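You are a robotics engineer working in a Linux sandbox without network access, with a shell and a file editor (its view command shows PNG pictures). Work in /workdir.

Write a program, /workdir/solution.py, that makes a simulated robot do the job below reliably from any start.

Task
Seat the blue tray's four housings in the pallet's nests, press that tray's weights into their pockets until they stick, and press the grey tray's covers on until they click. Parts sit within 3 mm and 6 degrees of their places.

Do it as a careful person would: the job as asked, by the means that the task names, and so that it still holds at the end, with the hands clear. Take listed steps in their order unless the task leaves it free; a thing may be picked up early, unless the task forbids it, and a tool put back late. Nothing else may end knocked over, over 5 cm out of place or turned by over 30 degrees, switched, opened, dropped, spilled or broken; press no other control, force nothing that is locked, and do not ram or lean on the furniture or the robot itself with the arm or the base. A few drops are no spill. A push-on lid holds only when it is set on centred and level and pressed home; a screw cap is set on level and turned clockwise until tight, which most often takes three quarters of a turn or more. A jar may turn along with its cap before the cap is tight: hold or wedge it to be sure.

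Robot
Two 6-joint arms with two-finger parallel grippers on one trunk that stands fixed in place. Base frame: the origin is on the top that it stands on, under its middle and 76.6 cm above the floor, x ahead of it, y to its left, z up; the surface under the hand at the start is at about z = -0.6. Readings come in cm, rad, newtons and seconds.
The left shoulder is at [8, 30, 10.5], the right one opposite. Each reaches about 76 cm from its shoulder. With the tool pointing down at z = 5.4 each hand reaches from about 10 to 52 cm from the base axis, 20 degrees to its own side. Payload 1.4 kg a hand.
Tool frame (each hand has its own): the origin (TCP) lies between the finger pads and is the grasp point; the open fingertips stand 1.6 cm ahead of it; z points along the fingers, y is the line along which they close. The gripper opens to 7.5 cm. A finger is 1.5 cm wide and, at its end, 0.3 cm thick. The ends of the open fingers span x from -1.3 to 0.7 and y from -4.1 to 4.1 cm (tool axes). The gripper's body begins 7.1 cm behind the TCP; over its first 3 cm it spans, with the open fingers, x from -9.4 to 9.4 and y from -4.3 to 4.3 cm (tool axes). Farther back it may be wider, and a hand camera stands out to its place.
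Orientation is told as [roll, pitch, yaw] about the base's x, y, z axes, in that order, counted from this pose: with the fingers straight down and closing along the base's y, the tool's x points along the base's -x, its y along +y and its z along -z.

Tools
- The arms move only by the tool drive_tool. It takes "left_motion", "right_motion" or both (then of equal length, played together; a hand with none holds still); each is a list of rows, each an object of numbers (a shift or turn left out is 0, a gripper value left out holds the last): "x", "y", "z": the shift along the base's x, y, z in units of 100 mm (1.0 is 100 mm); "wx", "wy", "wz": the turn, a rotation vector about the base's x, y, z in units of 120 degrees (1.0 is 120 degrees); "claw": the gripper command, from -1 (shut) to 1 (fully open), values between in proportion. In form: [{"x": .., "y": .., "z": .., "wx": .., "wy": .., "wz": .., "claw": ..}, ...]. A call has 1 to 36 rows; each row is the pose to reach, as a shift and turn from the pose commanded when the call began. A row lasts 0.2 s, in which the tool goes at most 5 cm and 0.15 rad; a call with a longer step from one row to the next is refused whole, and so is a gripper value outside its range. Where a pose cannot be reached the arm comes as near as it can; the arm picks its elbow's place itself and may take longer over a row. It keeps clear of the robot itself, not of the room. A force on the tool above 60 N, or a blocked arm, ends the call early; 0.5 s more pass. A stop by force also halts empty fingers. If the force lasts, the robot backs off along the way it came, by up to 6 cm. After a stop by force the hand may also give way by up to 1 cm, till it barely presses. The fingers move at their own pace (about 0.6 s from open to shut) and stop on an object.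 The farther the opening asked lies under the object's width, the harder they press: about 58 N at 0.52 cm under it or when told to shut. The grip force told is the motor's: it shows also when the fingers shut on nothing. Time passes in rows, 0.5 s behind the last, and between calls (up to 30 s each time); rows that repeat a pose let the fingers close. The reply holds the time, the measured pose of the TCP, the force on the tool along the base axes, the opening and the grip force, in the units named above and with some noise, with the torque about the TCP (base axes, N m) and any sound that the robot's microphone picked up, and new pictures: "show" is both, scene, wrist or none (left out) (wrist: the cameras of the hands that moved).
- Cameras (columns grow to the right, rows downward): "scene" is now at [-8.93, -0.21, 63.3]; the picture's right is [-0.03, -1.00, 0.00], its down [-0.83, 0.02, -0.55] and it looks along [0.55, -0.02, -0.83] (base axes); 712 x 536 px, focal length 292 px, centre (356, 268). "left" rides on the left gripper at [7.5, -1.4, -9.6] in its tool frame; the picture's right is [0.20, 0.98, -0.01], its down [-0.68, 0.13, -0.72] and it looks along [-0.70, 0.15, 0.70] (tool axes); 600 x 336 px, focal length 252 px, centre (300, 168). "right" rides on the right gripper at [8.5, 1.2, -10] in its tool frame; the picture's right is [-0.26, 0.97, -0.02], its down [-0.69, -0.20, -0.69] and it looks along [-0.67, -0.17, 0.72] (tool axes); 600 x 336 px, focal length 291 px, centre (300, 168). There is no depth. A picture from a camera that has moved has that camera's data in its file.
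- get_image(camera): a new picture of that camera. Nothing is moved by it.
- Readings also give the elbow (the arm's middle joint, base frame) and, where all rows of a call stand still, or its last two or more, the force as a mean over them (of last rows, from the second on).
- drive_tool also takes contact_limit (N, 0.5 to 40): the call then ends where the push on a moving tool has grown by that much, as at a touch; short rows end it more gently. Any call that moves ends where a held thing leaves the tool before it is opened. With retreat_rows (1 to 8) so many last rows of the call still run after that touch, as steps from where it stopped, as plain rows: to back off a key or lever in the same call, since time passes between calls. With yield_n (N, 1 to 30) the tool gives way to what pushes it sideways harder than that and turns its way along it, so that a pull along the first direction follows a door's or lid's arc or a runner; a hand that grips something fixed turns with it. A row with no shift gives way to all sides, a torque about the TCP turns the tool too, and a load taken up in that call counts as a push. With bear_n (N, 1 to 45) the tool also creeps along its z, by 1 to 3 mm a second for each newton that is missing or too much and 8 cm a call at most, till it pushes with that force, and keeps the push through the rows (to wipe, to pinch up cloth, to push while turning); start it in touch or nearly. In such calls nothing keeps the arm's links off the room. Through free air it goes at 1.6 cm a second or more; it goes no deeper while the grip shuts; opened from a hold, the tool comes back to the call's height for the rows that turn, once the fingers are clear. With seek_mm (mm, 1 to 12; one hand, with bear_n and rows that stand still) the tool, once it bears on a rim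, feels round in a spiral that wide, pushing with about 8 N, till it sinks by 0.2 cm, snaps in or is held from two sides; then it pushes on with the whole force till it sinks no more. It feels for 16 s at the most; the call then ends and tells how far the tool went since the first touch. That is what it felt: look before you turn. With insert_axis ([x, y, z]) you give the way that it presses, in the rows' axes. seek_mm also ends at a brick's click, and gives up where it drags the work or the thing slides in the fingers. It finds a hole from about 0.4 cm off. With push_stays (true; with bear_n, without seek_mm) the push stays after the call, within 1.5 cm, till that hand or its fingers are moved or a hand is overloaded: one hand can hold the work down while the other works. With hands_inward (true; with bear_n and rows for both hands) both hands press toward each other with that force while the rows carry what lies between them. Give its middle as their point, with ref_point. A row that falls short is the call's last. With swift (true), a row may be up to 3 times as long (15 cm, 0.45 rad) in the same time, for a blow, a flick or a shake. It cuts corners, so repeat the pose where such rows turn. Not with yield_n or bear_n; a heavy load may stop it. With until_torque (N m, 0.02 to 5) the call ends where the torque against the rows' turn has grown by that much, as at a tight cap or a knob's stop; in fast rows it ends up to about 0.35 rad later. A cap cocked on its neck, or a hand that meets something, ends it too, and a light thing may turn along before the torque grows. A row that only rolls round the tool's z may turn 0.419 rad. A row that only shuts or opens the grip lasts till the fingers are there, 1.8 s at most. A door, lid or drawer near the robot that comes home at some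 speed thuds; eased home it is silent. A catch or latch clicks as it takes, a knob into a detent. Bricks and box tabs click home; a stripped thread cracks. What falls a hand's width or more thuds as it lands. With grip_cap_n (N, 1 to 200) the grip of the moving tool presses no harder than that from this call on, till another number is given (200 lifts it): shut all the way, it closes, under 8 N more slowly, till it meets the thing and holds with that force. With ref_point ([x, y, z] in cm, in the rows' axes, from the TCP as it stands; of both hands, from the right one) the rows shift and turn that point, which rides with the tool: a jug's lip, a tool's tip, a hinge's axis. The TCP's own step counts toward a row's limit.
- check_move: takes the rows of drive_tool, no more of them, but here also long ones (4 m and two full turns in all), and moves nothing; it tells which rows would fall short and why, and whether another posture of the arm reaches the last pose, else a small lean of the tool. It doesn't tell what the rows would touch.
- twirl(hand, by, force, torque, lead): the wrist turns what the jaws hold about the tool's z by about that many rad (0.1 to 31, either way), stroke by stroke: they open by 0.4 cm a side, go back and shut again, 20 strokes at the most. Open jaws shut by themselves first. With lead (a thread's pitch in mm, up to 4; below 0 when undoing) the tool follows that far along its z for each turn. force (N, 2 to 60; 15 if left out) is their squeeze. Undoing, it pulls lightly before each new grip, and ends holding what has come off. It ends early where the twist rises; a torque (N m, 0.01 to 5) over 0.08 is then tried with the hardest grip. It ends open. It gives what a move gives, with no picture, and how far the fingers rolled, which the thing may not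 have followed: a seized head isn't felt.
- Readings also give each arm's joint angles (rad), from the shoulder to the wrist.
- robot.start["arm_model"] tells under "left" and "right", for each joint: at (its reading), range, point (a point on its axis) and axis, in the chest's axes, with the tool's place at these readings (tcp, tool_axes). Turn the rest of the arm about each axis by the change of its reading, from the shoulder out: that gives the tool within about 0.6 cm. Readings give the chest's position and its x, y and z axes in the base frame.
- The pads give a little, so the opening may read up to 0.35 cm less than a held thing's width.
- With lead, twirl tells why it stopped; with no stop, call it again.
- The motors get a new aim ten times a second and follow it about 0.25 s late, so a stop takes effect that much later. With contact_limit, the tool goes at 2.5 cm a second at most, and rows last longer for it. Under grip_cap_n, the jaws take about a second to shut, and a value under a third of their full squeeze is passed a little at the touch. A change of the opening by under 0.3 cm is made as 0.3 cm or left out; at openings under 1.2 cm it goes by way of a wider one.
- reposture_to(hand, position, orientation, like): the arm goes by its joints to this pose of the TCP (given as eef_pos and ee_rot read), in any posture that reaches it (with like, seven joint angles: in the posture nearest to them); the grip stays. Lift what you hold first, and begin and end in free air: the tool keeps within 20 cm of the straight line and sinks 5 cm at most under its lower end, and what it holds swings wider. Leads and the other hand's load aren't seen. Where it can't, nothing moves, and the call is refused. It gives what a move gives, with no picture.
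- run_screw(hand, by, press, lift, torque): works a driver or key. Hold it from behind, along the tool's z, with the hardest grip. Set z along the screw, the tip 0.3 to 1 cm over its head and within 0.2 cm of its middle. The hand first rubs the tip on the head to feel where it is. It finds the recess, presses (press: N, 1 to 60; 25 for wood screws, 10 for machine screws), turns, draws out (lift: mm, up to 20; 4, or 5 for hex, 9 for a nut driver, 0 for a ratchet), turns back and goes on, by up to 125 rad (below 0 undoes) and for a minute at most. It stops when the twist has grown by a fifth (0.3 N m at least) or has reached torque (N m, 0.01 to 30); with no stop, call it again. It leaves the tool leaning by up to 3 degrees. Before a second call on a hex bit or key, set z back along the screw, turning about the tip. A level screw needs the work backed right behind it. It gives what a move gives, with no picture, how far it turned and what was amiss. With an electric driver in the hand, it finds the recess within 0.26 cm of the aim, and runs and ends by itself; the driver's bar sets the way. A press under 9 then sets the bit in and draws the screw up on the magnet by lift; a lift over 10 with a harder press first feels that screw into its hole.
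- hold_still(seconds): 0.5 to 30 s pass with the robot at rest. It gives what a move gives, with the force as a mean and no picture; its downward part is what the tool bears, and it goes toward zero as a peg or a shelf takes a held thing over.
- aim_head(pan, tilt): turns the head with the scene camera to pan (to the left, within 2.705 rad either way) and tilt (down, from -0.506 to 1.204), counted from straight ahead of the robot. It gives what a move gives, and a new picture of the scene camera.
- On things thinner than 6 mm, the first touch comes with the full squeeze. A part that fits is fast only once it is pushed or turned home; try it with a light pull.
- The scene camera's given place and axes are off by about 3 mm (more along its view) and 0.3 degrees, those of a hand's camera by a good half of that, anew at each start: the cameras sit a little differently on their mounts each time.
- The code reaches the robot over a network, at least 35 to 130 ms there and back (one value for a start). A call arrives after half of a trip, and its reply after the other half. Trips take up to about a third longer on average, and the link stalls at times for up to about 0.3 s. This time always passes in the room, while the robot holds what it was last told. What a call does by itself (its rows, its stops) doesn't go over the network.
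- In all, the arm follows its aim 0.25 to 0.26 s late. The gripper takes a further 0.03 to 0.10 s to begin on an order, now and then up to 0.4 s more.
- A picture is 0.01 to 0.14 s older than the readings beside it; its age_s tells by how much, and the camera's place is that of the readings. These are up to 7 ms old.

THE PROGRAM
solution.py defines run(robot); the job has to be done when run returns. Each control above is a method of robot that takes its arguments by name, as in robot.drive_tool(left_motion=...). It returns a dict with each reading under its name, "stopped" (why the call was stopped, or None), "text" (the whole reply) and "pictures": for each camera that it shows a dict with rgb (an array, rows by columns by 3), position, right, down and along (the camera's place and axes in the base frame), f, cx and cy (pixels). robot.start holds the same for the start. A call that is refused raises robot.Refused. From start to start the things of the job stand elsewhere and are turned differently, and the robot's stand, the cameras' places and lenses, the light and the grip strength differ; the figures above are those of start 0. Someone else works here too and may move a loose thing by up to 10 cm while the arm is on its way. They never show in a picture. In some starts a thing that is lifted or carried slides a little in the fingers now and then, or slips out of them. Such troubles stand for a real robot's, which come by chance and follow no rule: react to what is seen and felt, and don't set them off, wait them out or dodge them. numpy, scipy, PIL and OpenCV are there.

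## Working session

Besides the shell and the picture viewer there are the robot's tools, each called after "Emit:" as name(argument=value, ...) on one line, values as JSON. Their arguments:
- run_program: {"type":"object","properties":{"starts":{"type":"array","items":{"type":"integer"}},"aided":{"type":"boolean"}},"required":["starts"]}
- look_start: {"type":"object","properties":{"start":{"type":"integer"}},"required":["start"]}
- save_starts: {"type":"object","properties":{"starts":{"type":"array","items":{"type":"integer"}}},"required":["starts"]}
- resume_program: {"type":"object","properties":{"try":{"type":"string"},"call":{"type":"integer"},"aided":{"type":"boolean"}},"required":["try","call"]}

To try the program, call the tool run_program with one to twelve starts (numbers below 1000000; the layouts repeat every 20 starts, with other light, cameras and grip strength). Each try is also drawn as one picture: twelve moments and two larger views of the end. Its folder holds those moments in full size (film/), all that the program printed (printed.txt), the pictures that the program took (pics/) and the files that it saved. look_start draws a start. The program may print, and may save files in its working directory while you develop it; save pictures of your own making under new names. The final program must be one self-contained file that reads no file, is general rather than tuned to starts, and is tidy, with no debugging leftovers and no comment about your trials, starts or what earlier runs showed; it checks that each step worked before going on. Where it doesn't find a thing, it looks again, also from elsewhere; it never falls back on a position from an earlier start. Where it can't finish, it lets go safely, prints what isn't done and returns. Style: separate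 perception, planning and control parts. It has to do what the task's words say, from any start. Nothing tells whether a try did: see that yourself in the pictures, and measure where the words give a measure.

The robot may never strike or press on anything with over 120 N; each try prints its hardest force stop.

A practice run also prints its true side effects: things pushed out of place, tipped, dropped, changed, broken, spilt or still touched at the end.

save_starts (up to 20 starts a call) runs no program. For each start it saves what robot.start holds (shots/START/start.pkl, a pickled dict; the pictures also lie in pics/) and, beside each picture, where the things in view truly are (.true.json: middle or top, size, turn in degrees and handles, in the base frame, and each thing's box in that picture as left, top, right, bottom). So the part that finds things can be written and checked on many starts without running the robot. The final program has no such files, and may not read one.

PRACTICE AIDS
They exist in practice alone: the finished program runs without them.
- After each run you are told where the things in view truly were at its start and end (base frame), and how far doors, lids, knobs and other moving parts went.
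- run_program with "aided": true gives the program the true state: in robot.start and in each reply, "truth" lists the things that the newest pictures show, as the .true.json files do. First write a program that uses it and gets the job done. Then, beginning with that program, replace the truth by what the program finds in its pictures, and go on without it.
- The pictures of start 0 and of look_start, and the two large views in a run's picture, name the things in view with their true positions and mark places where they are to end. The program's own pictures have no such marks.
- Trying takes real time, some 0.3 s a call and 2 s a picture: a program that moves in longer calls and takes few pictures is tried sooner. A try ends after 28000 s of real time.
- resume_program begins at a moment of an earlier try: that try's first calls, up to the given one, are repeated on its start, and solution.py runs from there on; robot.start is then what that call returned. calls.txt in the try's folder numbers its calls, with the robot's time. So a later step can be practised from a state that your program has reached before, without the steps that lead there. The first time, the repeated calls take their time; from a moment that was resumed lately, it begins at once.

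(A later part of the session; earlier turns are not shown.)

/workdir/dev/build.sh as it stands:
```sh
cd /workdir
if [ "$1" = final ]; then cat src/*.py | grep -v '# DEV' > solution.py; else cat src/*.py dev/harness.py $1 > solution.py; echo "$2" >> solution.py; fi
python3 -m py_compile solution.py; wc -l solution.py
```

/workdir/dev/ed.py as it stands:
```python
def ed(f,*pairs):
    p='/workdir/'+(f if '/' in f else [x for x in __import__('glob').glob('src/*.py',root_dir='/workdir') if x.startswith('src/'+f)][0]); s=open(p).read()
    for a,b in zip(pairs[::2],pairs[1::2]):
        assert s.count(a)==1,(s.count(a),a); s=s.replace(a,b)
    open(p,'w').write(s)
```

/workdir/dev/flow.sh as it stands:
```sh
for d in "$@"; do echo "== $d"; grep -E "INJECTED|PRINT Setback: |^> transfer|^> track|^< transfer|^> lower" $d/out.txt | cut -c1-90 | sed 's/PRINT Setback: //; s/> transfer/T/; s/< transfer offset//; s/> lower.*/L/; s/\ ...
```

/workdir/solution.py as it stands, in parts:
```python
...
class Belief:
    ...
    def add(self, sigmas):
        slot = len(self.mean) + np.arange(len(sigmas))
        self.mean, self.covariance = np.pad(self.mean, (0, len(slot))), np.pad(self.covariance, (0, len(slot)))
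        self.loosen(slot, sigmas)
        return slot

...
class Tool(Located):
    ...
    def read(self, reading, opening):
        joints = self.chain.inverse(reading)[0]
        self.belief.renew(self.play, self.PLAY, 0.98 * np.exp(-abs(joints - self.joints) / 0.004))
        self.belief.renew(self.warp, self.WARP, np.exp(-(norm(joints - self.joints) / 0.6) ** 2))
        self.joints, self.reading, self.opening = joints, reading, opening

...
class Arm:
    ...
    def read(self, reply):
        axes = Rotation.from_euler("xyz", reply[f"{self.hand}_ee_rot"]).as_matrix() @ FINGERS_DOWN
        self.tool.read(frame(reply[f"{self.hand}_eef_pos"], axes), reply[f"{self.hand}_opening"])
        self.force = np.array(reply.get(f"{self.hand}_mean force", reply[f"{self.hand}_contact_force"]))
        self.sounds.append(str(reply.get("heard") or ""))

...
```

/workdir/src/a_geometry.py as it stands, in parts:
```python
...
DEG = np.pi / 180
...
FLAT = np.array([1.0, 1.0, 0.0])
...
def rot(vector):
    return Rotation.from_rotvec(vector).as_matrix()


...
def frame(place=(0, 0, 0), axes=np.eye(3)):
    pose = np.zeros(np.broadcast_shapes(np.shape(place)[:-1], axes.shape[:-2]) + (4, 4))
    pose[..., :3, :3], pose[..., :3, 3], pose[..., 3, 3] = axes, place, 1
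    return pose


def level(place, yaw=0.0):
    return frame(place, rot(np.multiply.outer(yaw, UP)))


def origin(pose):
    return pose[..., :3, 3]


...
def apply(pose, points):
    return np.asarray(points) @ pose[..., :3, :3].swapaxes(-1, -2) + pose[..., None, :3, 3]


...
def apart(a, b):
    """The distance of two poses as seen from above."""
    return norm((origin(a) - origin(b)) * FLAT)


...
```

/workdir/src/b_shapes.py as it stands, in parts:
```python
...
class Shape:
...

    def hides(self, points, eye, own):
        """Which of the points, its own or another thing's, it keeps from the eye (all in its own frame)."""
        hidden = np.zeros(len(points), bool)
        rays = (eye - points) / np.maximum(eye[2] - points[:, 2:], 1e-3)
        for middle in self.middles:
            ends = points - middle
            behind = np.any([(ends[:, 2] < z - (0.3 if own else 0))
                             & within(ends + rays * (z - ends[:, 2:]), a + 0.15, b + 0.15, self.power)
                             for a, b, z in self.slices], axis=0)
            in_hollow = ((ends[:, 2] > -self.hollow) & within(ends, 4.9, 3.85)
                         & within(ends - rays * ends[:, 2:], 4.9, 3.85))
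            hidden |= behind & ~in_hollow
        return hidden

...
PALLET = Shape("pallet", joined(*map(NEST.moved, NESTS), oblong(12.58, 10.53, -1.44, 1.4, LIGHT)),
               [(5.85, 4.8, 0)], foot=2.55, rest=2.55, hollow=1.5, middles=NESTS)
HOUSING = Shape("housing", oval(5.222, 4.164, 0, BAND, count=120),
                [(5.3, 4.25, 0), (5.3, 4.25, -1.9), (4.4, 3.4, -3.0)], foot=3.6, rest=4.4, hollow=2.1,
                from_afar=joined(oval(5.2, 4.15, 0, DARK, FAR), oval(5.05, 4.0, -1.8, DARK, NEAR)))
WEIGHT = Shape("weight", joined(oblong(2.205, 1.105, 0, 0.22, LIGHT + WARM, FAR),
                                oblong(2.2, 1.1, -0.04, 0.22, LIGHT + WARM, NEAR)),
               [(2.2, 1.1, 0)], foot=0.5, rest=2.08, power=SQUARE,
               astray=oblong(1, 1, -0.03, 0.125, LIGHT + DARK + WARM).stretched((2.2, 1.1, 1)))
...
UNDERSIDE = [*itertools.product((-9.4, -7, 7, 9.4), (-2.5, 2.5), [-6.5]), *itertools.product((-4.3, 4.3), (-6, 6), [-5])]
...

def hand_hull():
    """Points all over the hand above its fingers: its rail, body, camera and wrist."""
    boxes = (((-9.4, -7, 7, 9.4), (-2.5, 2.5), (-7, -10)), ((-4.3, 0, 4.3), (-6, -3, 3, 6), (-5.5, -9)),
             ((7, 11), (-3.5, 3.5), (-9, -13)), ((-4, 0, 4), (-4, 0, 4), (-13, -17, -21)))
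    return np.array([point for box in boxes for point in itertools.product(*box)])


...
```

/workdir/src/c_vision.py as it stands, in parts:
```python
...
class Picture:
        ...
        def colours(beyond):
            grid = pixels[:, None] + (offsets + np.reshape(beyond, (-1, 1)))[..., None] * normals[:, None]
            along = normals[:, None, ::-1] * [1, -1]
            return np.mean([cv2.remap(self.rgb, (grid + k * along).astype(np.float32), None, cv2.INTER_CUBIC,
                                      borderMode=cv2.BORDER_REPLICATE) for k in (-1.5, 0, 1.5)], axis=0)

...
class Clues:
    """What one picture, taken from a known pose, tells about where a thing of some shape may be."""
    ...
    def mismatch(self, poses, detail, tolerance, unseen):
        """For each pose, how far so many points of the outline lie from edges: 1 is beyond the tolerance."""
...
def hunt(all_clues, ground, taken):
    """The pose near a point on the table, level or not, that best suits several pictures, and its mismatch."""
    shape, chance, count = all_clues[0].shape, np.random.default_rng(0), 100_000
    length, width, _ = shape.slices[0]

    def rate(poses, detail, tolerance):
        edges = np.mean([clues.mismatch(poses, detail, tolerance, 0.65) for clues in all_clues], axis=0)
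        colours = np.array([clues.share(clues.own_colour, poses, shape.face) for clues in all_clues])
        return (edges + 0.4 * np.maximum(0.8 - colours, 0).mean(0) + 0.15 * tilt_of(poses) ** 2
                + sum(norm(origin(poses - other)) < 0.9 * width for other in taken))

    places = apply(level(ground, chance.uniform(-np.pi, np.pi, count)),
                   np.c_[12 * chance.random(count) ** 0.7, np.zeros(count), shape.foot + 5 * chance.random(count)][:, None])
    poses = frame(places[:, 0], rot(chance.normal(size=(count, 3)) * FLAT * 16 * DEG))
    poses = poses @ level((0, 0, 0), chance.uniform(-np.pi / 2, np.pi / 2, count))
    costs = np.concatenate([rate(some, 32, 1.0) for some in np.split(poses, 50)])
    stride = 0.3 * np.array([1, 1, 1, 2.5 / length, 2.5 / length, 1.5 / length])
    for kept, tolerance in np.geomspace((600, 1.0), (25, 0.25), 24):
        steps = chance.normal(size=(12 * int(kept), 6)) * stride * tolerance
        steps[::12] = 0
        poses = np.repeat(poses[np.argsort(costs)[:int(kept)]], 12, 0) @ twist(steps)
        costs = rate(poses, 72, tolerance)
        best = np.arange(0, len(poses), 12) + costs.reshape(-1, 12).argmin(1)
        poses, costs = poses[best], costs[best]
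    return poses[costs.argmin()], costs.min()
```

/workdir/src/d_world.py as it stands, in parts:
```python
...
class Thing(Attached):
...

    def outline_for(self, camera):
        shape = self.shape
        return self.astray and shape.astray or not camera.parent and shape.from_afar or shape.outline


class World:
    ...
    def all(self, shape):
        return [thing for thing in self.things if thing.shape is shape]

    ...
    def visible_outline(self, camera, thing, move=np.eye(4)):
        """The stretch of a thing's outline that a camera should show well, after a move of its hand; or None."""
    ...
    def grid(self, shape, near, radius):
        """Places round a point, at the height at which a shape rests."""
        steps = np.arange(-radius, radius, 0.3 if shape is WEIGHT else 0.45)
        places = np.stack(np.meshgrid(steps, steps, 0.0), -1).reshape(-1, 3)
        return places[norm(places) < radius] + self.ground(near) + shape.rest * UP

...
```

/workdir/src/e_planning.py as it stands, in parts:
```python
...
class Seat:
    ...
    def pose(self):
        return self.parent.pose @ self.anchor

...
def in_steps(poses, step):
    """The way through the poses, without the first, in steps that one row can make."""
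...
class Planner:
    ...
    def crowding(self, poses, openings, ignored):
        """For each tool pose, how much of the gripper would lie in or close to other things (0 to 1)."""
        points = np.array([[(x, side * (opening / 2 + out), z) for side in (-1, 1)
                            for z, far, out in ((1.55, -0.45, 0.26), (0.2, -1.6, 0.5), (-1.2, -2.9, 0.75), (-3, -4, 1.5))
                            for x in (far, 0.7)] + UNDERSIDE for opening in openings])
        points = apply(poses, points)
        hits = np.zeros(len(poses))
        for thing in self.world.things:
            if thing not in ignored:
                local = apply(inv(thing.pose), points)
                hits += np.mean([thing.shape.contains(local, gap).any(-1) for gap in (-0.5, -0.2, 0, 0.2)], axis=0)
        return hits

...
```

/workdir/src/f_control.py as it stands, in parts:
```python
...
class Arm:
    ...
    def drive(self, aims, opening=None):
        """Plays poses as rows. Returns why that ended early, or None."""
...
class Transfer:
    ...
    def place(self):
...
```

```bash
cd /workdir && cat src/f_control.py
```

```text
# =============================================================================
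# Control: one arm
# =============================================================================

class Setback(Exception):
    """A step didn't work; the scene has to be looked at anew."""


# Where a hand waits: its bearing from the arm's base in degrees, its distance and its height.
NEAR_BERTH, FAR_BERTH = (60, 26, 13), (85, 37, 13)


class Arm:
    STIFFNESS = np.array([190.0, 190.0, 190.0, 20.0, 20.0, 20.0])      # N m per rad

    def __init__(self, robot, hand, world, planner):
        self.robot, self.hand, self.world, self.planner = robot, hand, world, planner
        self.tool, self.camera = world.tools[hand], world.cameras[hand]
        self.force, self.sounds, self.parked = np.zeros(3), [], None
        self.held_width = 0.0
        self.read(robot.start)
        self.camera.take(robot.start["pictures"][hand])
        self.aim = self.wanted = self.tool.reading
        self.lead = np.zeros(3)

    def read(self, reply):
        axes = Rotation.from_euler("xyz", reply[f"{self.hand}_ee_rot"]).as_matrix() @ FINGERS_DOWN
        self.tool.read(frame(reply[f"{self.hand}_eef_pos"], axes), reply[f"{self.hand}_opening"])
        self.force = np.array(reply.get(f"{self.hand}_mean force", reply[f"{self.hand}_contact_force"]))
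        self.sounds.append(str(reply.get("heard") or ""))

    def drive(self, aims, opening=None):
        """Plays poses as rows. Returns why that ended early, or None."""
        self.parked = None
        for first in range(0, len(aims), 36):
            chunk = np.array(aims[first:first + 36])
            moves = np.c_[(origin(chunk) - origin(self.aim)) / 10, rotvec(chunk @ inv(self.aim)) / (120 * DEG)]
            claw = {} if opening is None else {"claw": float(2 * opening / FULLY_OPEN - 1)}
            rows = [dict(zip(("x", "y", "z", "wx", "wy", "wz"), move.tolist()), **claw) for move in moves]
            came_from = self.tool.reading
            try:
                reply = self.robot.drive_tool(**{f"{self.hand}_motion": rows})
            except self.robot.Refused as refusal:
                raise Setback(f"a move was refused ({refusal})") from refusal
            self.read(reply)
            hitch = reply["stopped"] or "out of reach" in reply["text"] and "out of reach"
            self.aim = self.tool.reading if hitch else chunk[-1]
            self.check_load(origin(came_from - self.tool.reading))
            if hitch:
                self.lead = np.zeros(3)
                return hitch
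        return None

    def take(self, part, grasp, sigmas):
        """Notes that a part is held now, centred between the fingers."""
        tool = self.tool.pose
        off_centre = origin(inv(tool) @ part.pose @ grasp.pose @ frame(FINGERTIP))[1]
        part.put(self.tool, shifted(part.pose, -off_centre * tool[:3, 1]), sigmas)
        self.held_width = self.tool.opening

    def check_load(self, way_back):
        """A part that has left the fingers lies a little way back, as the arm takes a moment to stop."""
        for part in self.world.held_by(self.tool):
            if self.tool.opening < max(0.5 * self.held_width, self.held_width - 0.4):
                part.put(self.world.table, shifted(part.pose, way_back / max(1, norm(way_back) / 4.5)), NUDGED)
                self.world.lose(part)
                raise Setback(f"a {part.shape.name} slipped out of the fingers")

    def release(self):
        self.grip(max(self.tool.opening + 1.0, 2.2))

    def set_down(self, part):
        """Lowers a held part by touch, wherever the hand is, and lets go."""
        free = max(self.force[2], 0)
        goal = self.tool.pose
        for _ in range(int((part.pose[2, 3] - part.shape.foot - self.world.table.pose[2, 3]) / 0.4) + 2):
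            goal = shifted(goal, -0.4 * UP)
            self.steer(goal)
            if self.force[2] > free + 7:
                break
        part.put(self.world.table, level(origin(part.pose), yaw_of(part.pose)), NUDGED)
        self.release()
        self.rise(3)

    def grip(self, opening):
        self.drive([self.aim] * 3, opening)

    def travel(self, goal, opening=None, height=None):
        """Goes over everything to a true pose."""
        height = self.planner.safe_height(self.tool, goal) if height is None else height
        _, *arc, end = self.planner.route(self.tool, goal, height)
        if self.tool.chain.inverse(np.array([*arc[1:], end]))[1].min() < -0.1:
            raise Setback(f"the {self.hand} arm can't get there")
        self.wanted, self.lead = end, np.zeros(3)
        hitch = self.drive(in_steps([self.aim, arc[0]], 1.6) + in_steps(arc, 4.5) + in_steps([arc[-1], end], 1.6) + [end],
                           opening)
        if hitch and norm(origin(end) - origin(self.tool.reading)) > 1:
            raise Setback(f"the {self.hand} arm didn't arrive ({hitch})")

    def steer(self, goal, opening=None, step=1.0):
        """A short straight move that also makes up for what the last one fell short by."""
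        self.lead = np.clip(self.lead + 0.6 * (origin(self.wanted) - origin(self.tool.reading)), -0.45, 0.45)
        self.wanted = within_reach(self.tool.chain, self.tool.reading_for(goal)[None])[0]
        aim = self.tool.chain.swung(self.wanted, self.lead)
        self.drive(in_steps([self.aim, aim], step) + [aim], opening)

    def is_at(self, goal, across, up):
        error = origin(goal) - origin(self.tool.pose)
        return norm(error * FLAT) < across and abs(error[2]) < up

    def settle(self, goal, across, up=0.2):
        for _ in range(7):
            if self.is_at(goal, across, up) or self.force[2] > 14:
                return
            self.steer(goal)

    def rise(self, by, opening=None):
        self.wanted, self.lead = self.tool.reading, np.zeros(3)
        self.steer(shifted(self.tool.pose, by * UP), opening)

    def push(self, forces):
        """Bears on what the tool touches with one force per row, by aiming each soft joint past its place."""
        chain = self.tool.chain
        joints = chain.inverse(self.wanted)[0]
        torques = np.array(forces) @ chain.forward(joints)[1][:, :3].T / 100
        aims = chain.forward(np.clip(joints + torques / self.STIFFNESS, chain.low + 0.02, chain.high - 0.02))[0]
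        return self.drive(in_steps([self.aim, *aims], 1.0))

    def press_home(self, limit=48):
        """Presses straight down, harder and harder, till something snaps. Returns whether it did."""
        self.wanted, self.lead = self.tool.reading, np.zeros(3)
        asked = 0.0
        while not self.snapped() and self.force[2] < limit and asked < 90:
            more = np.clip(0.6 * (limit - self.force[2]), 3, 20 if self.force[2] < 10 else 8)
            if self.push(np.outer(asked + more * np.array([0.5, 1, 1]), -UP)):
                break
            asked += more
        self.push(np.outer([asked / 2, 0], -UP))
        return self.snapped()

    def snapped(self):
        return any("snap" in sound or "click" in sound for sound in self.sounds)

    def look(self, slacks, at_fingers=False):
        """Takes a picture and learns from it. Returns the things seen and those missed."""
        self.camera.take(self.robot.get_image(camera=self.hand)["pictures"][self.hand])
        if at_fingers:
            self.world.measure_fingers(self.camera)
        return self.world.observe(self.camera, slacks)

    def face(self, place, distance, turn):
        goal = self.planner.viewpoint(self.camera, place, distance, turn)
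        self.travel(goal, FULLY_OPEN, max(goal[2, 3], self.planner.safe_height(self.tool, goal)))

    def park(self, berth):
        if self.parked is not berth:
            bearing, distance, height = berth
            bearing *= 1 if self.hand == "left" else -1
            tip = self.tool.chain.points[0] * FLAT + rot(bearing * DEG * UP) @ [distance, 0, height]
            self.travel(tool_pose(tip, bearing), height=height)
            self.parked = berth


# =============================================================================
# Control: the job
# =============================================================================

# How far a part may shift and turn as the fingers close on it, as it is let go, and once it is home.
IN_GRIP = {HOUSING: spread(0.4, 0.5, 6, 5), WEIGHT: spread(0.12, 0.1, 2.5, 2), COVER: spread(0.15, 0.12, 3, 4)}
LET_GO = {HOUSING: spread(0.3, 0.3, 4, 4), WEIGHT: spread(0.1, 0.15, 3, 2), COVER: spread(0.15, 0.15, 2, 2)}
HOME = {HOUSING: spread(0.04, 0.02, 0.3, 1.3), WEIGHT: spread(0.1, 0.02, 0.3, 2), COVER: spread(0.05, 0.02, 0.3, 0.7)}
# How far work on them may shift the things underneath.
JOLT = {PALLET: spread(0.03, 0, 0, 0.15), HOUSING: spread(0.015, 0, 0, 0.5)}
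# How far a part may seem to lie off its seat (see Seat.offset): as it is let go, and after it has snapped in.
SEATED = {HOUSING: (0.25, 0.25, 4.0, 4.5), WEIGHT: (0.22, 0.35, 5.0, 5.0)}
SNAPPED = (0.4, 0.45, 8.0, 8.0)
# How far over its seat a part is lined up, and where, from its seat's middle, a cover is tried in turn.
LINE_UP = {HOUSING: 1.2, WEIGHT: 0.65, COVER: 0.95}
COVER_TRIES = np.concatenate([circle(0, 2), circle(0.2, 3), -circle(0.24, 3), circle(0, 1)])
MOST_MOVES = 45


class Transfer:
    """One arm taking one part to a seat and making it fast there."""

    def __init__(self, arm, part, seat):
        self.arm, self.part, self.seat, self.shape = arm, part, seat, part.shape
        self.world, self.planner = arm.world, arm.planner

    def look(self, slack=NUDGED):
        return self.arm.look({self.part: slack})

    def expect_part(self, where):
        """Looks for the part. A weight gone astray may show from few sides only, so the fingers have to tell."""
        seen, _ = self.look()
        if self.part not in seen and not (self.part.astray and self.shape is WEIGHT):
            self.world.lose(self.part)
            raise Setback(f"a {self.shape.name} isn't {where}")

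    def pick(self):
        arm, part = self.arm, self.part
        _, grasp, self.seat = self.planner.best_grasp(arm.tool, part, self.seat)
        clear = self.shape.top - origin(grasp.pose @ frame(FINGERTIP))[2]
        approach = frame((clear + 0.7) * UP) @ grasp.pose
        arm.travel(shifted(part.pose @ approach, 2.8 * UP), grasp.opening)
        self.expect_part("where it was seen")
        arm.settle(part.pose @ approach, 0.25)
        self.expect_part("where it was seen")
        arm.settle(part.pose @ approach, 0.3, 0.3)
        if not self.close_on(grasp):
            self.planner.failed[part].append(part.pose @ grasp.pose)
            arm.rise(clear + 1)
            self.world.lose(part)
            raise Setback(f"the fingers missed a {self.shape.name}")
        self.planner.note_taking(part)
        arm.take(part, grasp, IN_GRIP[self.shape])
        arm.rise(1.5)
        self.look()

    def close_on(self, grasp):
        """Grips the part; goes higher where the fingers catch what lies beside it, and deeper where they miss it."""
        arm = self.arm
        in_pocket = self.shape is WEIGHT and any(apart(self.part.pose, each.pose) < 1.5 for each in self.world.all(HOUSING))
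        lift = 0.14 if in_pocket else 0.0
        for _ in range(3):
            arm.settle(shifted(self.part.pose @ grasp.pose, lift * UP), 0.2, 0.15 if self.shape is HOUSING else 0.06)
            arm.grip(0)
            excess = arm.tool.opening - grasp.width
            if abs(excess) < 0.16:
                return True
            arm.grip(grasp.opening)
            lift += 0.13 * np.sign(excess)
        return False

    def place(self):
        self.bring()
        self.arm.sounds.clear()
        if self.shape is COVER and self.seat.final:
            self.click_on()
            return
        self.lower()
        self.let_go()
        if self.seat.final and (self.seat.offset(self.part) < SEATED[self.shape]).all():
            if self.shape is HOUSING:
                self.part.fast = True
            else:
                self.press_in()

    def over(self, gap, aside=0):
        """The tool pose that holds the part that far over its seat."""
        return shifted(self.seat.pose, gap * UP + aside) @ inv(self.part.pose) @ self.arm.tool.pose

    def look_at_seat(self):
        seen, missed = self.look()
        if self.part in missed and self.shape is not WEIGHT:
            raise Setback(f"a {self.shape.name} has shifted in the fingers")
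        votes = [thing in seen for thing in seen | missed if thing.rides_on(self.world.pallet)]
        if self.seat.final and self.seat.parent not in seen and 2 * sum(votes) < len(votes):
            raise Setback(f"the seat for a {self.shape.name} isn't where it was")

    def bring(self):
        goal = self.over(3.5)
        self.arm.travel(self.planner.outlook(self.arm.camera, goal, self.seat.parent) if self.seat.final else goal)
        self.part.loosen(IN_GRIP[self.shape] / 3)
        self.look_at_seat()

    def lower(self, aside=0):
        """Lines the part up just over its seat, and lowers it till it touches."""
        arm, start = self.arm, LINE_UP[self.shape]
        tolerance, step = (0.2, 0.4) if self.shape is HOUSING or not self.seat.final else (0.07, 0.17)
        arm.travel(self.over(start, aside))
        for _ in range(4):
            arm.settle(self.over(start, aside), tolerance)
            self.look_at_seat()
            if arm.is_at(self.over(start, aside), 1.5 * tolerance, 0.3):
                break
        free = max(arm.force[2], 0)
        for gap in np.arange(start - step, -0.1, -step):
            arm.steer(self.over(gap, aside))
            if arm.force[2] > free + 6:
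                break

    def let_go(self, home=False):
        arm, part, seat = self.arm, self.part, self.seat
        if home or self.shape is HOUSING and seat.final:
            part.put(seat.parent, seat.pose, HOME[self.shape])
        else:
            aside = (origin(part.pose) - origin(seat.pose)) * FLAT
            part.put(seat.parent, shifted(seat.pose, aside), LET_GO[self.shape])
        arm.release()
        arm.rise(3.0 if self.shape is HOUSING else 1.5)
        self.jolt(1)
        if home:
            self.look()
        else:
            self.expect_part("where it was let go")

    def jolt(self, times):
        """Notes that the things under the seat may have shifted."""
        for thing in self.world.things:
            if self.seat.final and self.seat.parent.rides_on(thing):
                thing.loosen(times * JOLT[thing.shape])

    def confirm_snap(self):
        if self.arm.snapped() and (self.seat.offset(self.part) < SNAPPED).all():
            self.part.put(self.seat.parent, self.seat.pose, HOME[self.shape], fast=True)

    def click_on(self):
        """Sets a cover on till it sinks past its housing's rim, and presses it home."""
        heights = []
        for aside in COVER_TRIES:
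            if heights:
                self.arm.rise(1.5)
                self.jolt(1.5)
                self.bring()
            self.lower(aside)
            heights.append(self.seat.offset(self.part)[1])
            has_sunk = heights[-1] < max(0.28, max(heights) - 0.18)
            if (has_sunk or len(heights) in (2, len(COVER_TRIES))) and self.arm.press_home():
                break
        self.let_go(home=self.arm.snapped())
        self.confirm_snap()

    def press_in(self):
        """Presses on a part that lies in its seat with the shut fingers."""
        arm = self.arm
        goal = self.seat.pose @ self.planner.best_press(arm.tool, self.seat.pose, self.part)
        arm.steer(shifted(goal, 1.0 * UP), 0)
        arm.settle(shifted(goal, 0.5 * UP), 0.15)
        arm.steer(goal)
        arm.press_home()
        arm.rise(3)
        self.part.loosen(LET_GO[self.shape])
        self.look()
        self.confirm_snap()


class Job:
    def __init__(self, robot):
        self.robot = robot
        self.world = World(robot.start)
        self.planner = Planner(self.world)
        self.arms = {hand: Arm(robot, hand, self.world, self.planner) for hand in self.world.tools}

    def run(self):
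        try:
            self.take_stock()
            self.world.measure_leaflet(self.world.cameras["scene"])
            self.planner.leaflet = self.world.leaflet.pose
            for hand in ("right", "left"):
                self.calibrate(hand)
            self.assemble()
        except Setback as trouble:
            print(f"Giving up: {trouble}.")
        for arm in self.arms.values():
            self.stand_down(arm)
        self.report()

    def use(self, hand):
        """Gets the other arm out of a hand's way."""
        for arm in self.arms.values():
            if arm.hand != hand and not arm.parked:
                arm.park(NEAR_BERTH)
        return self.arms[hand]

    def take_stock(self):
        """Checks everything from above, and searches for what is missing from more and more sides."""
        world, scene = self.world, self.world.cameras["scene"]
        closed = [cover.parent for cover in world.all(COVER)]
        doubted = {thing for thing in world.things if not isinstance(thing.parent, Tool)
                   and (not thing.fast or thing.shape is HOUSING and thing not in closed)}
        for berth in (NEAR_BERTH, FAR_BERTH):
            for arm in self.arms.values():
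                arm.park(berth)
            scene.take(self.robot.get_image(camera="scene")["pictures"]["scene"])
            doubted &= world.observe(scene, {})[1]
            for thing in doubted:
                if berth is FAR_BERTH and thing.parent not in doubted and not self.shows_from_near(thing):
                    world.lose(thing)
            world.search(scene)
            for thing, last in list(world.missing.items()):
                if thing.shape in PARTS and last is not None:
                    self.track_down(thing, world.ground(last))
            if not world.missing and not doubted:
                return
        for place in self.planner.places_to_search():
            if world.missing:
                world.search(self.inspect(place)[0])
        if world.pallet in world.missing:
            raise Setback("the pallet is nowhere to be seen")

    def inspect(self, place, turn=0):
        """Looks at a place with the nearer hand. Returns its camera and the things seen."""
        arm = self.use("left" if place[1] > 0 else "right")
        self.put_down(arm)
        try:
            arm.face(place, 26, turn)
        except Setback as trouble:
            print(f"Setback: {trouble}.")
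        return arm.camera, arm.look({})[0]

    def shows_from_near(self, thing):
        return any(thing in self.inspect(origin(thing.pose), turn)[1] for turn in (0, 40))

    def track_down(self, part, last):
        """Looks for a part round its last place, then wherever something most like it shows, then farther out."""
        world, scene = self.world, self.world.cameras["scene"]
        searched = []
        places = [last, *(last - circle(8, 3))]
        while places and len(searched) < 6:
            place = places.pop(0)
            if all(norm(place - other) > 3 for other in searched):
                searched.append(place)
                cameras = itertools.chain((self.inspect(place, turn)[0] for turn in (0, 65, -65)), [scene])
                places.insert(0, world.track(part, [(each, each.picture, each.pose) for each in cameras], place))
                if part not in world.missing:
                    return
        world.missing[part] = None

    def calibrate(self, hand):
        """Looks at the pallet from a few sides, to learn where an arm's tool and camera truly are."""
        for distance, turn in ((24, 0), (21, 45), (21, -45)):
            arm = self.use(hand)
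            arm.face(origin(self.world.pallet.pose), distance, turn)
            seen, _ = arm.look({}, at_fingers=True)
            if self.world.pallet not in seen:
                self.take_stock()

    def assemble(self):
        in_doubt = False
        for _ in range(MOST_MOVES):
            try:
                if in_doubt:
                    self.take_stock()
                    for arm in self.arms.values():
                        self.put_down(arm)
                move = self.planner.next_move()
                if move:
                    hand, part, seat = move
                    transfer = Transfer(self.use(hand), part, seat)
                    transfer.pick()
                    transfer.place()
                elif in_doubt:
                    return
                in_doubt = not move
            except Setback as trouble:
                print(f"Setback: {trouble}.")
                in_doubt = True

    def put_down(self, arm):
        """Frees a hand that still holds a part."""
        for part in self.world.held_by(arm.tool):
            spot = self.planner.best_spot(arm.tool, part)
            if spot:
                self.use(arm.hand).travel(Transfer(arm, part, spot).over(3.0))
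            arm.set_down(part)

    def stand_down(self, arm):
        try:
            self.put_down(arm)
            if not arm.parked:
                arm.park(NEAR_BERTH)
        except Setback as trouble:
            print(f"Setback: {trouble}.")

    def report(self):
        undone = {shape: len(NESTS) - sum(part.fast for part in self.world.all(shape)) for shape in PARTS}
        if any(undone.values()):
            print("Not done:", ", ".join(f"{count} {shape.name}(s)" for shape, count in undone.items() if count))
        else:
            print("All housings are seated, with their weights stuck and their covers clicked on.")


def run(robot):
    Job(robot).run()
```

```bash
cd /workdir && export OMP_NUM_THREADS=1; sh dev/flow.sh runs/025_start* | cut -c1-200 | head -80; cat dev/harness.py; cat dev/inject.py
```

```text
== runs/025_start31

T left H5 [  | L |  [0.05 0.01 0.09 0.18] [0.04 0.03 0.01]
T right H2 [ | L |  [0.28 0.03 5.   2.29] [-0.2   0.2   0.03]
T right H2 [ | L |  [0.04 0.01 0.16 0.92] [-0.01  0.04  0.01]
T left H4 [1 | L |  [0.01 0.   0.14 1.44] [ 0.01 -0.01  0.  ]
T left H3 [3 | a housing isn't where it was seen. | > track_down [37.   21.84 -0.81]
T left H3 [3 | L |  [0.09 0.01 0.33 0.35] [-0.09 -0.03  0.01]
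T left W9 [  | L |  ok
T left W6 [1 | L |  ok
T left W7 [3 | L |  ok
T left W8 [2 | L |  [ 0.07 -0.01  0.39  0.34] [-0.    0.07 -0.01]
T right W8 [ | L |  ok
T right C11  | L |  ok
T right C10  | L |  ok
T right C12  | L |  ok
T right C13  | L |  ok
== runs/025_start32

T left H5 [2 | L |  [0.07 0.   0.24 1.09] [0.05 0.04 0.  ]
T left H4 [3 | L |  [0.02 0.01 0.16 0.02] [-0.01 -0.01  0.01]
T left H2 [2 | L |  [0.03 0.01 0.08 0.15] [ 0.03 -0.01  0.01]
T left H3 [3 | L |  [0.03 0.01 0.03 1.43] [-0.02 -0.02  0.01]
T left W7 [2 | L |  ok
T left W6 [2 | L |  ok
T left W9 [3 | L |  ok
T left W8 [3 | L |  ok
T right C12  | L |  ok
T right C10  | L |  ok
T right C11  | L |  ok
T right C13  | a cover isn't where it was seen. | > track_down [ 42.18 -30.08  -0.56]
T right C13  | L |  ok
== runs/025_start33

T left H3 [2 | L |  [0.04 0.01 0.14 1.38] [0.03 0.02 0.01]
T left H5 [3 | L |  [0.06 0.02 0.28 0.21] [0.06 0.02 0.02]
T left H2 [2 | L |  [0.01 0.01 0.11 1.66] [0.01 0.   0.01]
T left H4 [3 | L |  [0.07 0.02 0.34 1.05] [-0.07  0.01  0.02]
T left W7 [2 | L |  ok
T left W8 [3 | L |  ok
T left W6 [2 | L |  ok
T left W9 [3 | L |  ok
T left C10 [ | L |  ok
T right C12  | L |  ok
T right C11  | L |  ok
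T right C13  | L |  ok
== runs/025_start35

T left H5 [4 | L |  [0.05 0.01 0.19 0.22] [0.04 0.01 0.01]
T left H4 [2 | L |  [0.03 0.   0.22 0.78] [-0.01 -0.03  0.  ]
T left H3 [4 | L |  [0.04 0.01 0.12 0.92] [ 0.01 -0.04  0.01]
T left H2 [2 | L |  [0.33 0.17 3.31 1.13] [-0.23 -0.23  0.17]
T left H2 [2 | L |  [0.02 0.   0.06 1.08] [-0.01 -0.01  0.  ]
T left W7 [2 | L |  ok
T left W9 [4 | L |  ok
T left W6 [2 | L |  ok
T left W8 [4 | a weight slipped out of the fingers. | > track_down [47.62 37.22 -0.94]
T left W8 [4 | L |  ok
T right C10  | L |  ok
T left C13 [ | L |  ok
T right C11  | L |  ok
T right C12  | L |  ok
== runs/025_start36

T left H5 [2 | L |  [0.03 0.01 0.09 1.69] [0.01 0.02 0.01]
T left H2 [3 | L |  [0.04 0.01 0.26 0.94] [-0.04 -0.03  0.01]
T left H3 [2 | L |  [0.02 0.01 0.11 0.39] [-0.01  0.02  0.01]
T left H4 [3 | L |  [0.03 0.02 0.19 0.69] [0.03 0.   0.02]
T left W6 [2 | L |  ok
T left W9 [3 | L |  ok
T left W7 [2 | L |  ok
T left W8 [3 | L |  ok
T right C12  | L |  ok
T left C10 [ | L |  ok
T right C13  | L |  ok
T right C11  | L |  ok
== runs/025_start37

T left H4 [2 | L |  [0.05 0.01 0.09 0.55] [0.04 0.03 0.01]
T left H5 [3 | L |  [0.07 0.02 0.18 0.52] [ 0.06 -0.03  0.02]

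# ---- development harness (not part of the final program)
import sys as _sys, pickle as _pk, os as _os, time as _time, traceback as _tb
np.set_printoptions(precision=2,suppress=True,linewidth=220)
_NM={'pallet':'nest pallet','housing':'speaker housing','weight':'ballast weight','cover':'housing cover'}
_CEN={'pallet':[0,0,-1.275],'housing':[0,0,-1.8],'weight':[0,0,-.25],'cover':[0,0,.05]}
class _S: f=None; log=[]; truth=None; fits=[]; job=None; n=0; save=True
def _w(*a): print(*a,file=_S.f)
def _nm(t): return f'{t.shape.name[0].upper()}{(t.slot[0]-91)//6}' if getattr(t,'shape',0) else 'leaf' if hasattr(t,'shape') else 'fing'
def note(kind,t,n,sup,surp,ch,slack): _S.fits.append(f"{_nm(t)}{'~' if slack else ''}:{n}/{sup:.2f}/{surp:.0f}")
def _true(t):
    T=[x for x in _S.truth or [] if x['name']==_NM[t.shape.name]]
    if not T: return None
    c=apply(t.pose,[_CEN[t.shape.name]])[0]; x=min(T,key=lambda x:norm(x['centre']-c)); tc=np.array(x['centre'])
    if t.shape is COVER: tc=tc-.25*np.array([np.cos(x['yaw']*DEG),np.sin(x['yaw']*DEG),0])
    return tc,c,x
class _Robot:
    def __init__(s,r): s._r=r; s.start=r.start; s.Refused=r.Refused; _S.log.append(('start',{},dict(r.start)))
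    def __getattr__(s,name):
        def call(**kw):
            try: r=getattr(s._r,name)(**kw)
            except s.Refused as e: _w('REFUSED',name,e); _S.log.append((name,kw,str(e))); raise
            _S.log.append((name,kw,dict(r))); _S.n+=1
            if r.get('truth'): _S.truth=r['truth']
            if name=='drive_tool':
                h='left' if 'left_motion' in kw else 'right'; st=[f.name for f in _tb.extract_stack()[-5:-2]]
                x=[l for l in r['text'].split('\n') if not l.startswith(('left_','right_','chest','head','stops so','time','left joints allow','right joints allow'))]
                w=_S.job.arms[h].wanted
                _w(f"  #{_S.n} t{r['time']:.0f} {'.'.join(st)} {h[0]}{len(kw[h+'_motion'])}",np.array(r[h+'_eef_pos']),'e',r[h+'_eef_pos']-origin(w),'F',np.round(r.get(h+'_mean force',r[h+'_contact_force'])).astype(int),'o',r[h+'_opening'],*x)
            return r
        return call
def _overlay(W,cam,seen,tag):
    im=(255*(np.clip(cam.picture.rgb,0,255)/255)**.7).astype(np.uint8); k=2; im=cv2.resize(im,None,fx=k,fy=k,interpolation=cv2.INTER_CUBIC)
    for t in W.things:
        o=W.visible_outline(cam,t)
        if o:
            for u in cam.picture.pixels(apply(inv(cam.pose)@t.pose,o.points[::1 if cam.parent else 2])): cv2.circle(im,tuple(np.round((u+.5)*k-.5).astype(int).tolist()),1,(0,255,0) if t in seen else (255,0,0),-1)
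    cv2.putText(im,tag,(6,30),0,1,(255,255,0),2); _os.makedirs('ov',exist_ok=True); cv2.imwrite(f'ov/{_S.n:04d}.jpg',im[...,::-1],[1,88])
def _install():
    ob=World.observe
    def observe(W,cam,*a,**k):
        if _S.fits: _w('   earlier fits',*_S.fits)
        _S.fits=[]; r=ob(W,cam,*a,**k); _w(f'  #{_S.n} LOOK',*_S.fits); _S.fits=[]
        if cam.parent:
            near=sorted([t for t in W.things if apart(t.pose,cam.parent.pose)<6 and t.shape is not PALLET],key=lambda t:t.slot[0]); o=[]
            for t in near:
                x=_true(t)
                if x: o+=[_nm(t),'err',x[1]-x[0],f"yaw {(yaw_of(t.pose)/DEG-x[2]['yaw']+90)%180-90:.1f} tilt {tilt_of(t.pose)/DEG:.1f}/{x[2]['tilt']}"]
                if t.parent is cam.parent: u=_S.job.world.belief.mean[t.slot]; o+=['inhand',np.r_[u[:3],u[3:]/DEG]]
            if o: _w('      ',*o)
        _overlay(W,cam,r[0],str(_S.n)); return r
    World.observe=observe
    def wrap(f,name):
        def g(self,*a,**k):
            T=isinstance(self,Transfer)
            _w('>','transfer' if name=='pick' else name,*([self.arm.hand,_nm(self.part),origin(self.seat.pose)] if T else []),*[x for x in a if isinstance(x,(str,tuple,np.ndarray))]); r=f(self,*a,**k)
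            if T and name!='pick': _w('<','transfer' if name=='place' else name,'offset',self.seat.offset(self.part),origin(self.part.pose)-origin(self.seat.pose))
            if name=='take_stock': _w('<',name,*_S.fits,'missing',*map(_nm,self.world.missing)); _S.fits=[]
            return r
        return g
    for C,names in((Job,'take_stock track_down calibrate stand_down'),(Transfer,'pick place lower let_go confirm_snap')):
        for name in names.split(): setattr(C,name,wrap(getattr(C,name),name))
def run(robot):
    _S.f=open('out.txt','w',buffering=1); _install(); t0=_time.time(); c0=_time.process_time(); pr=print
    def both(*a,**k):
        if 'file' in k or not str(a[0]).startswith('Setback'): pr(*a,**k)
        if 'file' not in k: _w('PRINT',*a)
    globals()['print']=both
    try:
        _S.job=Job(_Robot(robot)); _S.job.run()
    except BaseException: _w(_tb.format_exc()); raise
    finally:
        print('real',round(_time.time()-t0),'cpu',round(_time.process_time()-c0))
        if _S.save: _pk.dump(_S.log,open('log.pkl','wb'))

# ---- lets parts go on purpose during some carries
def _inject():
    drive=Arm.drive; st=dict(rng=None,done=set())
    def slippery(arm,aims,opening=None):
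        held=arm.world.held_by(arm.tool)
        if held and any(f.name=='bring' for f in _tb.extract_stack()) and held[0] not in st['done']:
            st['rng']=rng=st['rng'] or np.random.default_rng(int(abs(origin(arm.world.pallet.pose)[0])*1000)); st['done'].add(held[0])
            if rng.random()<DROP[held[0].shape.name]:
                k=int(rng.uniform(.2,.85)*len(aims)); aims=(list(aims)+[aims[-1]]*2)[:k+2]; came=arm.tool.reading
                moves=np.c_[(origin(np.array(aims))-origin(arm.aim))/10,rotvec(np.array(aims)@inv(arm.aim))/(120*DEG)]
                rows=[dict(zip(("x","y","z","wx","wy","wz"),m.tolist()),claw=-1. if i<k else float((arm.tool.opening+1.5)/3.75-1)) for i,m in enumerate(moves)]
                arm.read(arm.robot.drive_tool(**{arm.hand+'_motion':rows})); arm.aim=aims[-1]; arm.parked=None; _w('INJECTED',_nm(held[0]))
                arm.held_width=20; arm.check_load(origin(came-arm.tool.reading))
        return drive(arm,aims,opening)
    Arm.drive=slippery
_inject(); MOST_MOVES=70
```

```bash
cd /workdir && awk 'length>120 && !/# DEV/ {print FILENAME": "FNR": "$0}' src/*.py; sh dev/build.sh final; python3 -m pyflakes solution.py 2>&1 | head; python3 - <<'E'
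import re,ast
s=open('solution.py').read()
t=ast.parse(s)
names=set()
for n in ast.walk(t):
    if isinstance(n,(ast.FunctionDef,ast.ClassDef)): names.add(n.name)
    elif isinstance(n,ast.Name) and isinstance(n.ctx,ast.Store): names.add(n.id)
    elif isinstance(n,ast.Attribute) and isinstance(n.ctx,ast.Store): names.add(n.attr)
    elif isinstance(n,ast.arg): names.add(n.arg)
for n in sorted(names):
    if len(re.findall(r'\b'+n+r'\b',s))<2: print('single',n)
E
grep -n -i "truth\|open(\|pickle\|debug" solution.py; cat dev/ed.py
```

```text
src/a_geometry.py: 147:             step = np.linalg.solve(slopes @ slopes.swapaxes(-1, -2) + 0.1 * np.eye(6), slopes @ error[..., None])[..., 0]
src/b_shapes.py: 148: UNDERSIDE = [*itertools.product((-9.4, -7, 7, 9.4), (-2.5, 2.5), [-6.5]), *itertools.product((-4.3, 4.3), (-6, 6), [-5])]
src/c_vision.py: 102:         pale = colours[(light >= np.percentile(light, 75)) & (colours.max(1) < 250) & (np.ptp(colours, axis=1) < 0.25 * light)]
src/c_vision.py: 268:                    np.c_[12 * chance.random(count) ** 0.7, np.zeros(count), shape.foot + 5 * chance.random(count)][:, None])
src/d_world.py: 345:             places, clues.outline = self.grid(PALLET, last, 13), self.visible_outline(camera, self.pallet) or clues.outline
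src/d_world.py: 355:                 clues = Clues(camera.picture, camera.pose, shape, not camera.parent and shape.from_afar or shape.outline)
src/d_world.py: 367:         before, now = (Clues(picture, scene.pose, part.shape, part.outline_for(scene)).mismatch(pose[None], 72, 0.6, 1)[0]
src/d_world.py: 373:         """Searches views (camera, picture, its pose) for a part gone astray near a place. Returns its likeliest place."""
src/e_planning.py: 119:                             for z, far, out in ((1.55, -0.45, 0.26), (0.2, -1.6, 0.5), (-1.2, -2.9, 0.75), (-3, -4, 1.5))
src/f_control.py: 95:         hitch = self.drive(in_steps([self.aim, arc[0]], 1.6) + in_steps(arc, 4.5) + in_steps([arc[-1], end], 1.6) + [end],
src/f_control.py: 223:         in_pocket = self.shape is WEIGHT and any(apart(self.part.pose, each.pose) < 1.5 for each in self.world.all(HOUSING))
1765 solution.py
python3.13: No module named pyflakes
single __getitem__
single __len__
def ed(f,*pairs):
    p='/workdir/'+(f if '/' in f else [x for x in __import__('glob').glob('src/*.py',root_dir='/workdir') if x.startswith('src/'+f)][0]); s=open(p).read()
    for a,b in zip(pairs[::2],pairs[1::2]):
        assert s.count(a)==1,(s.count(a),a); s=s.replace(a,b)
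    open(p,'w').write(s)
```

```bash
cd /workdir && export OMP_NUM_THREADS=1 && cp -r src /tmp/src_before_tidy && python3 - <<'E'
exec(open('dev/ed.py').read())
ed('a','''            step = np.linalg.solve(slopes @ slopes.swapaxes(-1, -2) + 0.1 * np.eye(6), slopes @ error[..., None])[..., 0]
''','''            damped = slopes @ slopes.swapaxes(-1, -2) + 0.1 * np.eye(6)
            step = np.linalg.solve(damped, slopes @ error[..., None])[..., 0]
''')
ed('b','''UNDERSIDE = [*itertools.product((-9.4, -7, 7, 9.4), (-2.5, 2.5), [-6.5]), *itertools.product((-4.3, 4.3), (-6, 6), [-5])]
''','''UNDERSIDE = [*itertools.product((-9.4, -7, 7, 9.4), (-2.5, 2.5), [-6.5]),
             *itertools.product((-4.3, 4.3), (-6, 6), [-5])]
''','''    def hides(self, points, eye, own):''','''    def outline_for(self, camera):
        return not camera.parent and self.from_afar or self.outline

    def hides(self, points, eye, own):''')
ed('c','''        pale = colours[(light >= np.percentile(light, 75)) & (colours.max(1) < 250) & (np.ptp(colours, axis=1) < 0.25 * light)]
''','''        bright = (light >= np.percentile(light, 75)) & (colours.max(1) < 250)
        pale = colours[bright & (np.ptp(colours, axis=1) < 0.25 * light)]
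''','''    places = apply(level(ground, chance.uniform(-np.pi, np.pi, count)),
                   np.c_[12 * chance.random(count) ** 0.7, np.zeros(count), shape.foot + 5 * chance.random(count)][:, None])
    poses = frame(places[:, 0], rot(chance.normal(size=(count, 3)) * FLAT * 16 * DEG))
''','''    bearings = level(ground, chance.uniform(-np.pi, np.pi, count))
    spokes = np.c_[12 * chance.random(count) ** 0.7, np.zeros(count), shape.foot + 5 * chance.random(count)]
    poses = frame(origin(bearings @ frame(spokes)), rot(chance.normal(size=(count, 3)) * FLAT * 16 * DEG))
''')
ed('d','''            places, clues.outline = self.grid(PALLET, last, 13), self.visible_outline(camera, self.pallet) or clues.outline
''','''            places = self.grid(PALLET, last, 13)
            clues.outline = self.visible_outline(camera, self.pallet) or clues.outline
''','''shape, not camera.parent and shape.from_afar or shape.outline)''','''shape, shape.outline_for(camera))''',
'''        shape = self.shape
        return self.astray and shape.astray or not camera.parent and shape.from_afar or shape.outline
''','''        return self.astray and self.shape.astray or self.shape.outline_for(camera)
''','''        before, now = (Clues(picture, scene.pose, part.shape, part.outline_for(scene)).mismatch(pose[None], 72, 0.6, 1)[0]
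''','''        outline = part.outline_for(scene)
        before, now = (Clues(picture, scene.pose, part.shape, outline).mismatch(pose[None], 72, 0.6, 1)[0]
''','''"""Searches views (camera, picture, its pose) for a part gone astray near a place. Returns its likeliest place."""''',
'''"""Searches views (camera, picture, its pose) for a stray part near a place. Returns its likeliest place."""''')
ed('e','''        points = np.array([[(x, side * (opening / 2 + out), z) for side in (-1, 1)
                            for z, far, out in ((1.55, -0.45, 0.26), (0.2, -1.6, 0.5), (-1.2, -2.9, 0.75), (-3, -4, 1.5))
                            for x in (far, 0.7)] + UNDERSIDE for opening in openings])
        points = apply(poses, points)
''','''        points = apply(poses, np.array([finger_backs(opening) + UNDERSIDE for opening in openings]))
''')
ed('b','''def hand_hull():''','''def finger_backs(opening):
    """Points along the outer edges of the fingers, from their tips upward."""
    sections = ((1.55, -0.45, 0.26), (0.2, -1.6, 0.5), (-1.2, -2.9, 0.75), (-3, -4, 1.5))
    return [(x, side * (opening / 2 + out), z) for side in (-1, 1) for z, far, out in sections for x in (far, 0.7)]


def hand_hull():''')
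ed('f','''        hitch = self.drive(in_steps([self.aim, arc[0]], 1.6) + in_steps(arc, 4.5) + in_steps([arc[-1], end], 1.6) + [end],
                           opening)
''','''        way = in_steps([self.aim, arc[0]], 1.6) + in_steps(arc, 4.5) + in_steps([arc[-1], end], 1.6) + [end]
        hitch = self.drive(way, opening)
''','''        arm = self.arm
        in_pocket = self.shape is WEIGHT and any(apart(self.part.pose, each.pose) < 1.5 for each in self.world.all(HOUSING))
''','''        arm, housings = self.arm, self.world.all(HOUSING)
        in_pocket = self.shape is WEIGHT and any(apart(self.part.pose, housing.pose) < 1.5 for housing in housings)
''')
E
awk 'length>120 && !/# DEV/ {print FILENAME": "FNR": "$0}' src/*.py; tail -c 50 src/f_control.py | od -c | tail -3; sh dev/build.sh && timeout 550 python3 dev/fake.py 2 | tail -5
```

```text
0000040       J   o   b   (   r   o   b   o   t   )   .   r   u   n   (
0000060   )  \n
0000062
1854 solution.py
All housings are seated, with their weights stuck and their covers clicked on.
real 32 cpu 32
time 352.8500000000004 calls 290 0
```

```bash
cd /workdir && sh dev/build.sh final && cp solution.py /tmp/final_v1.py && grep -c "" solution.py && grep -n "DEV\|note(" solution.py
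```

```text
1775 solution.py
1775
```

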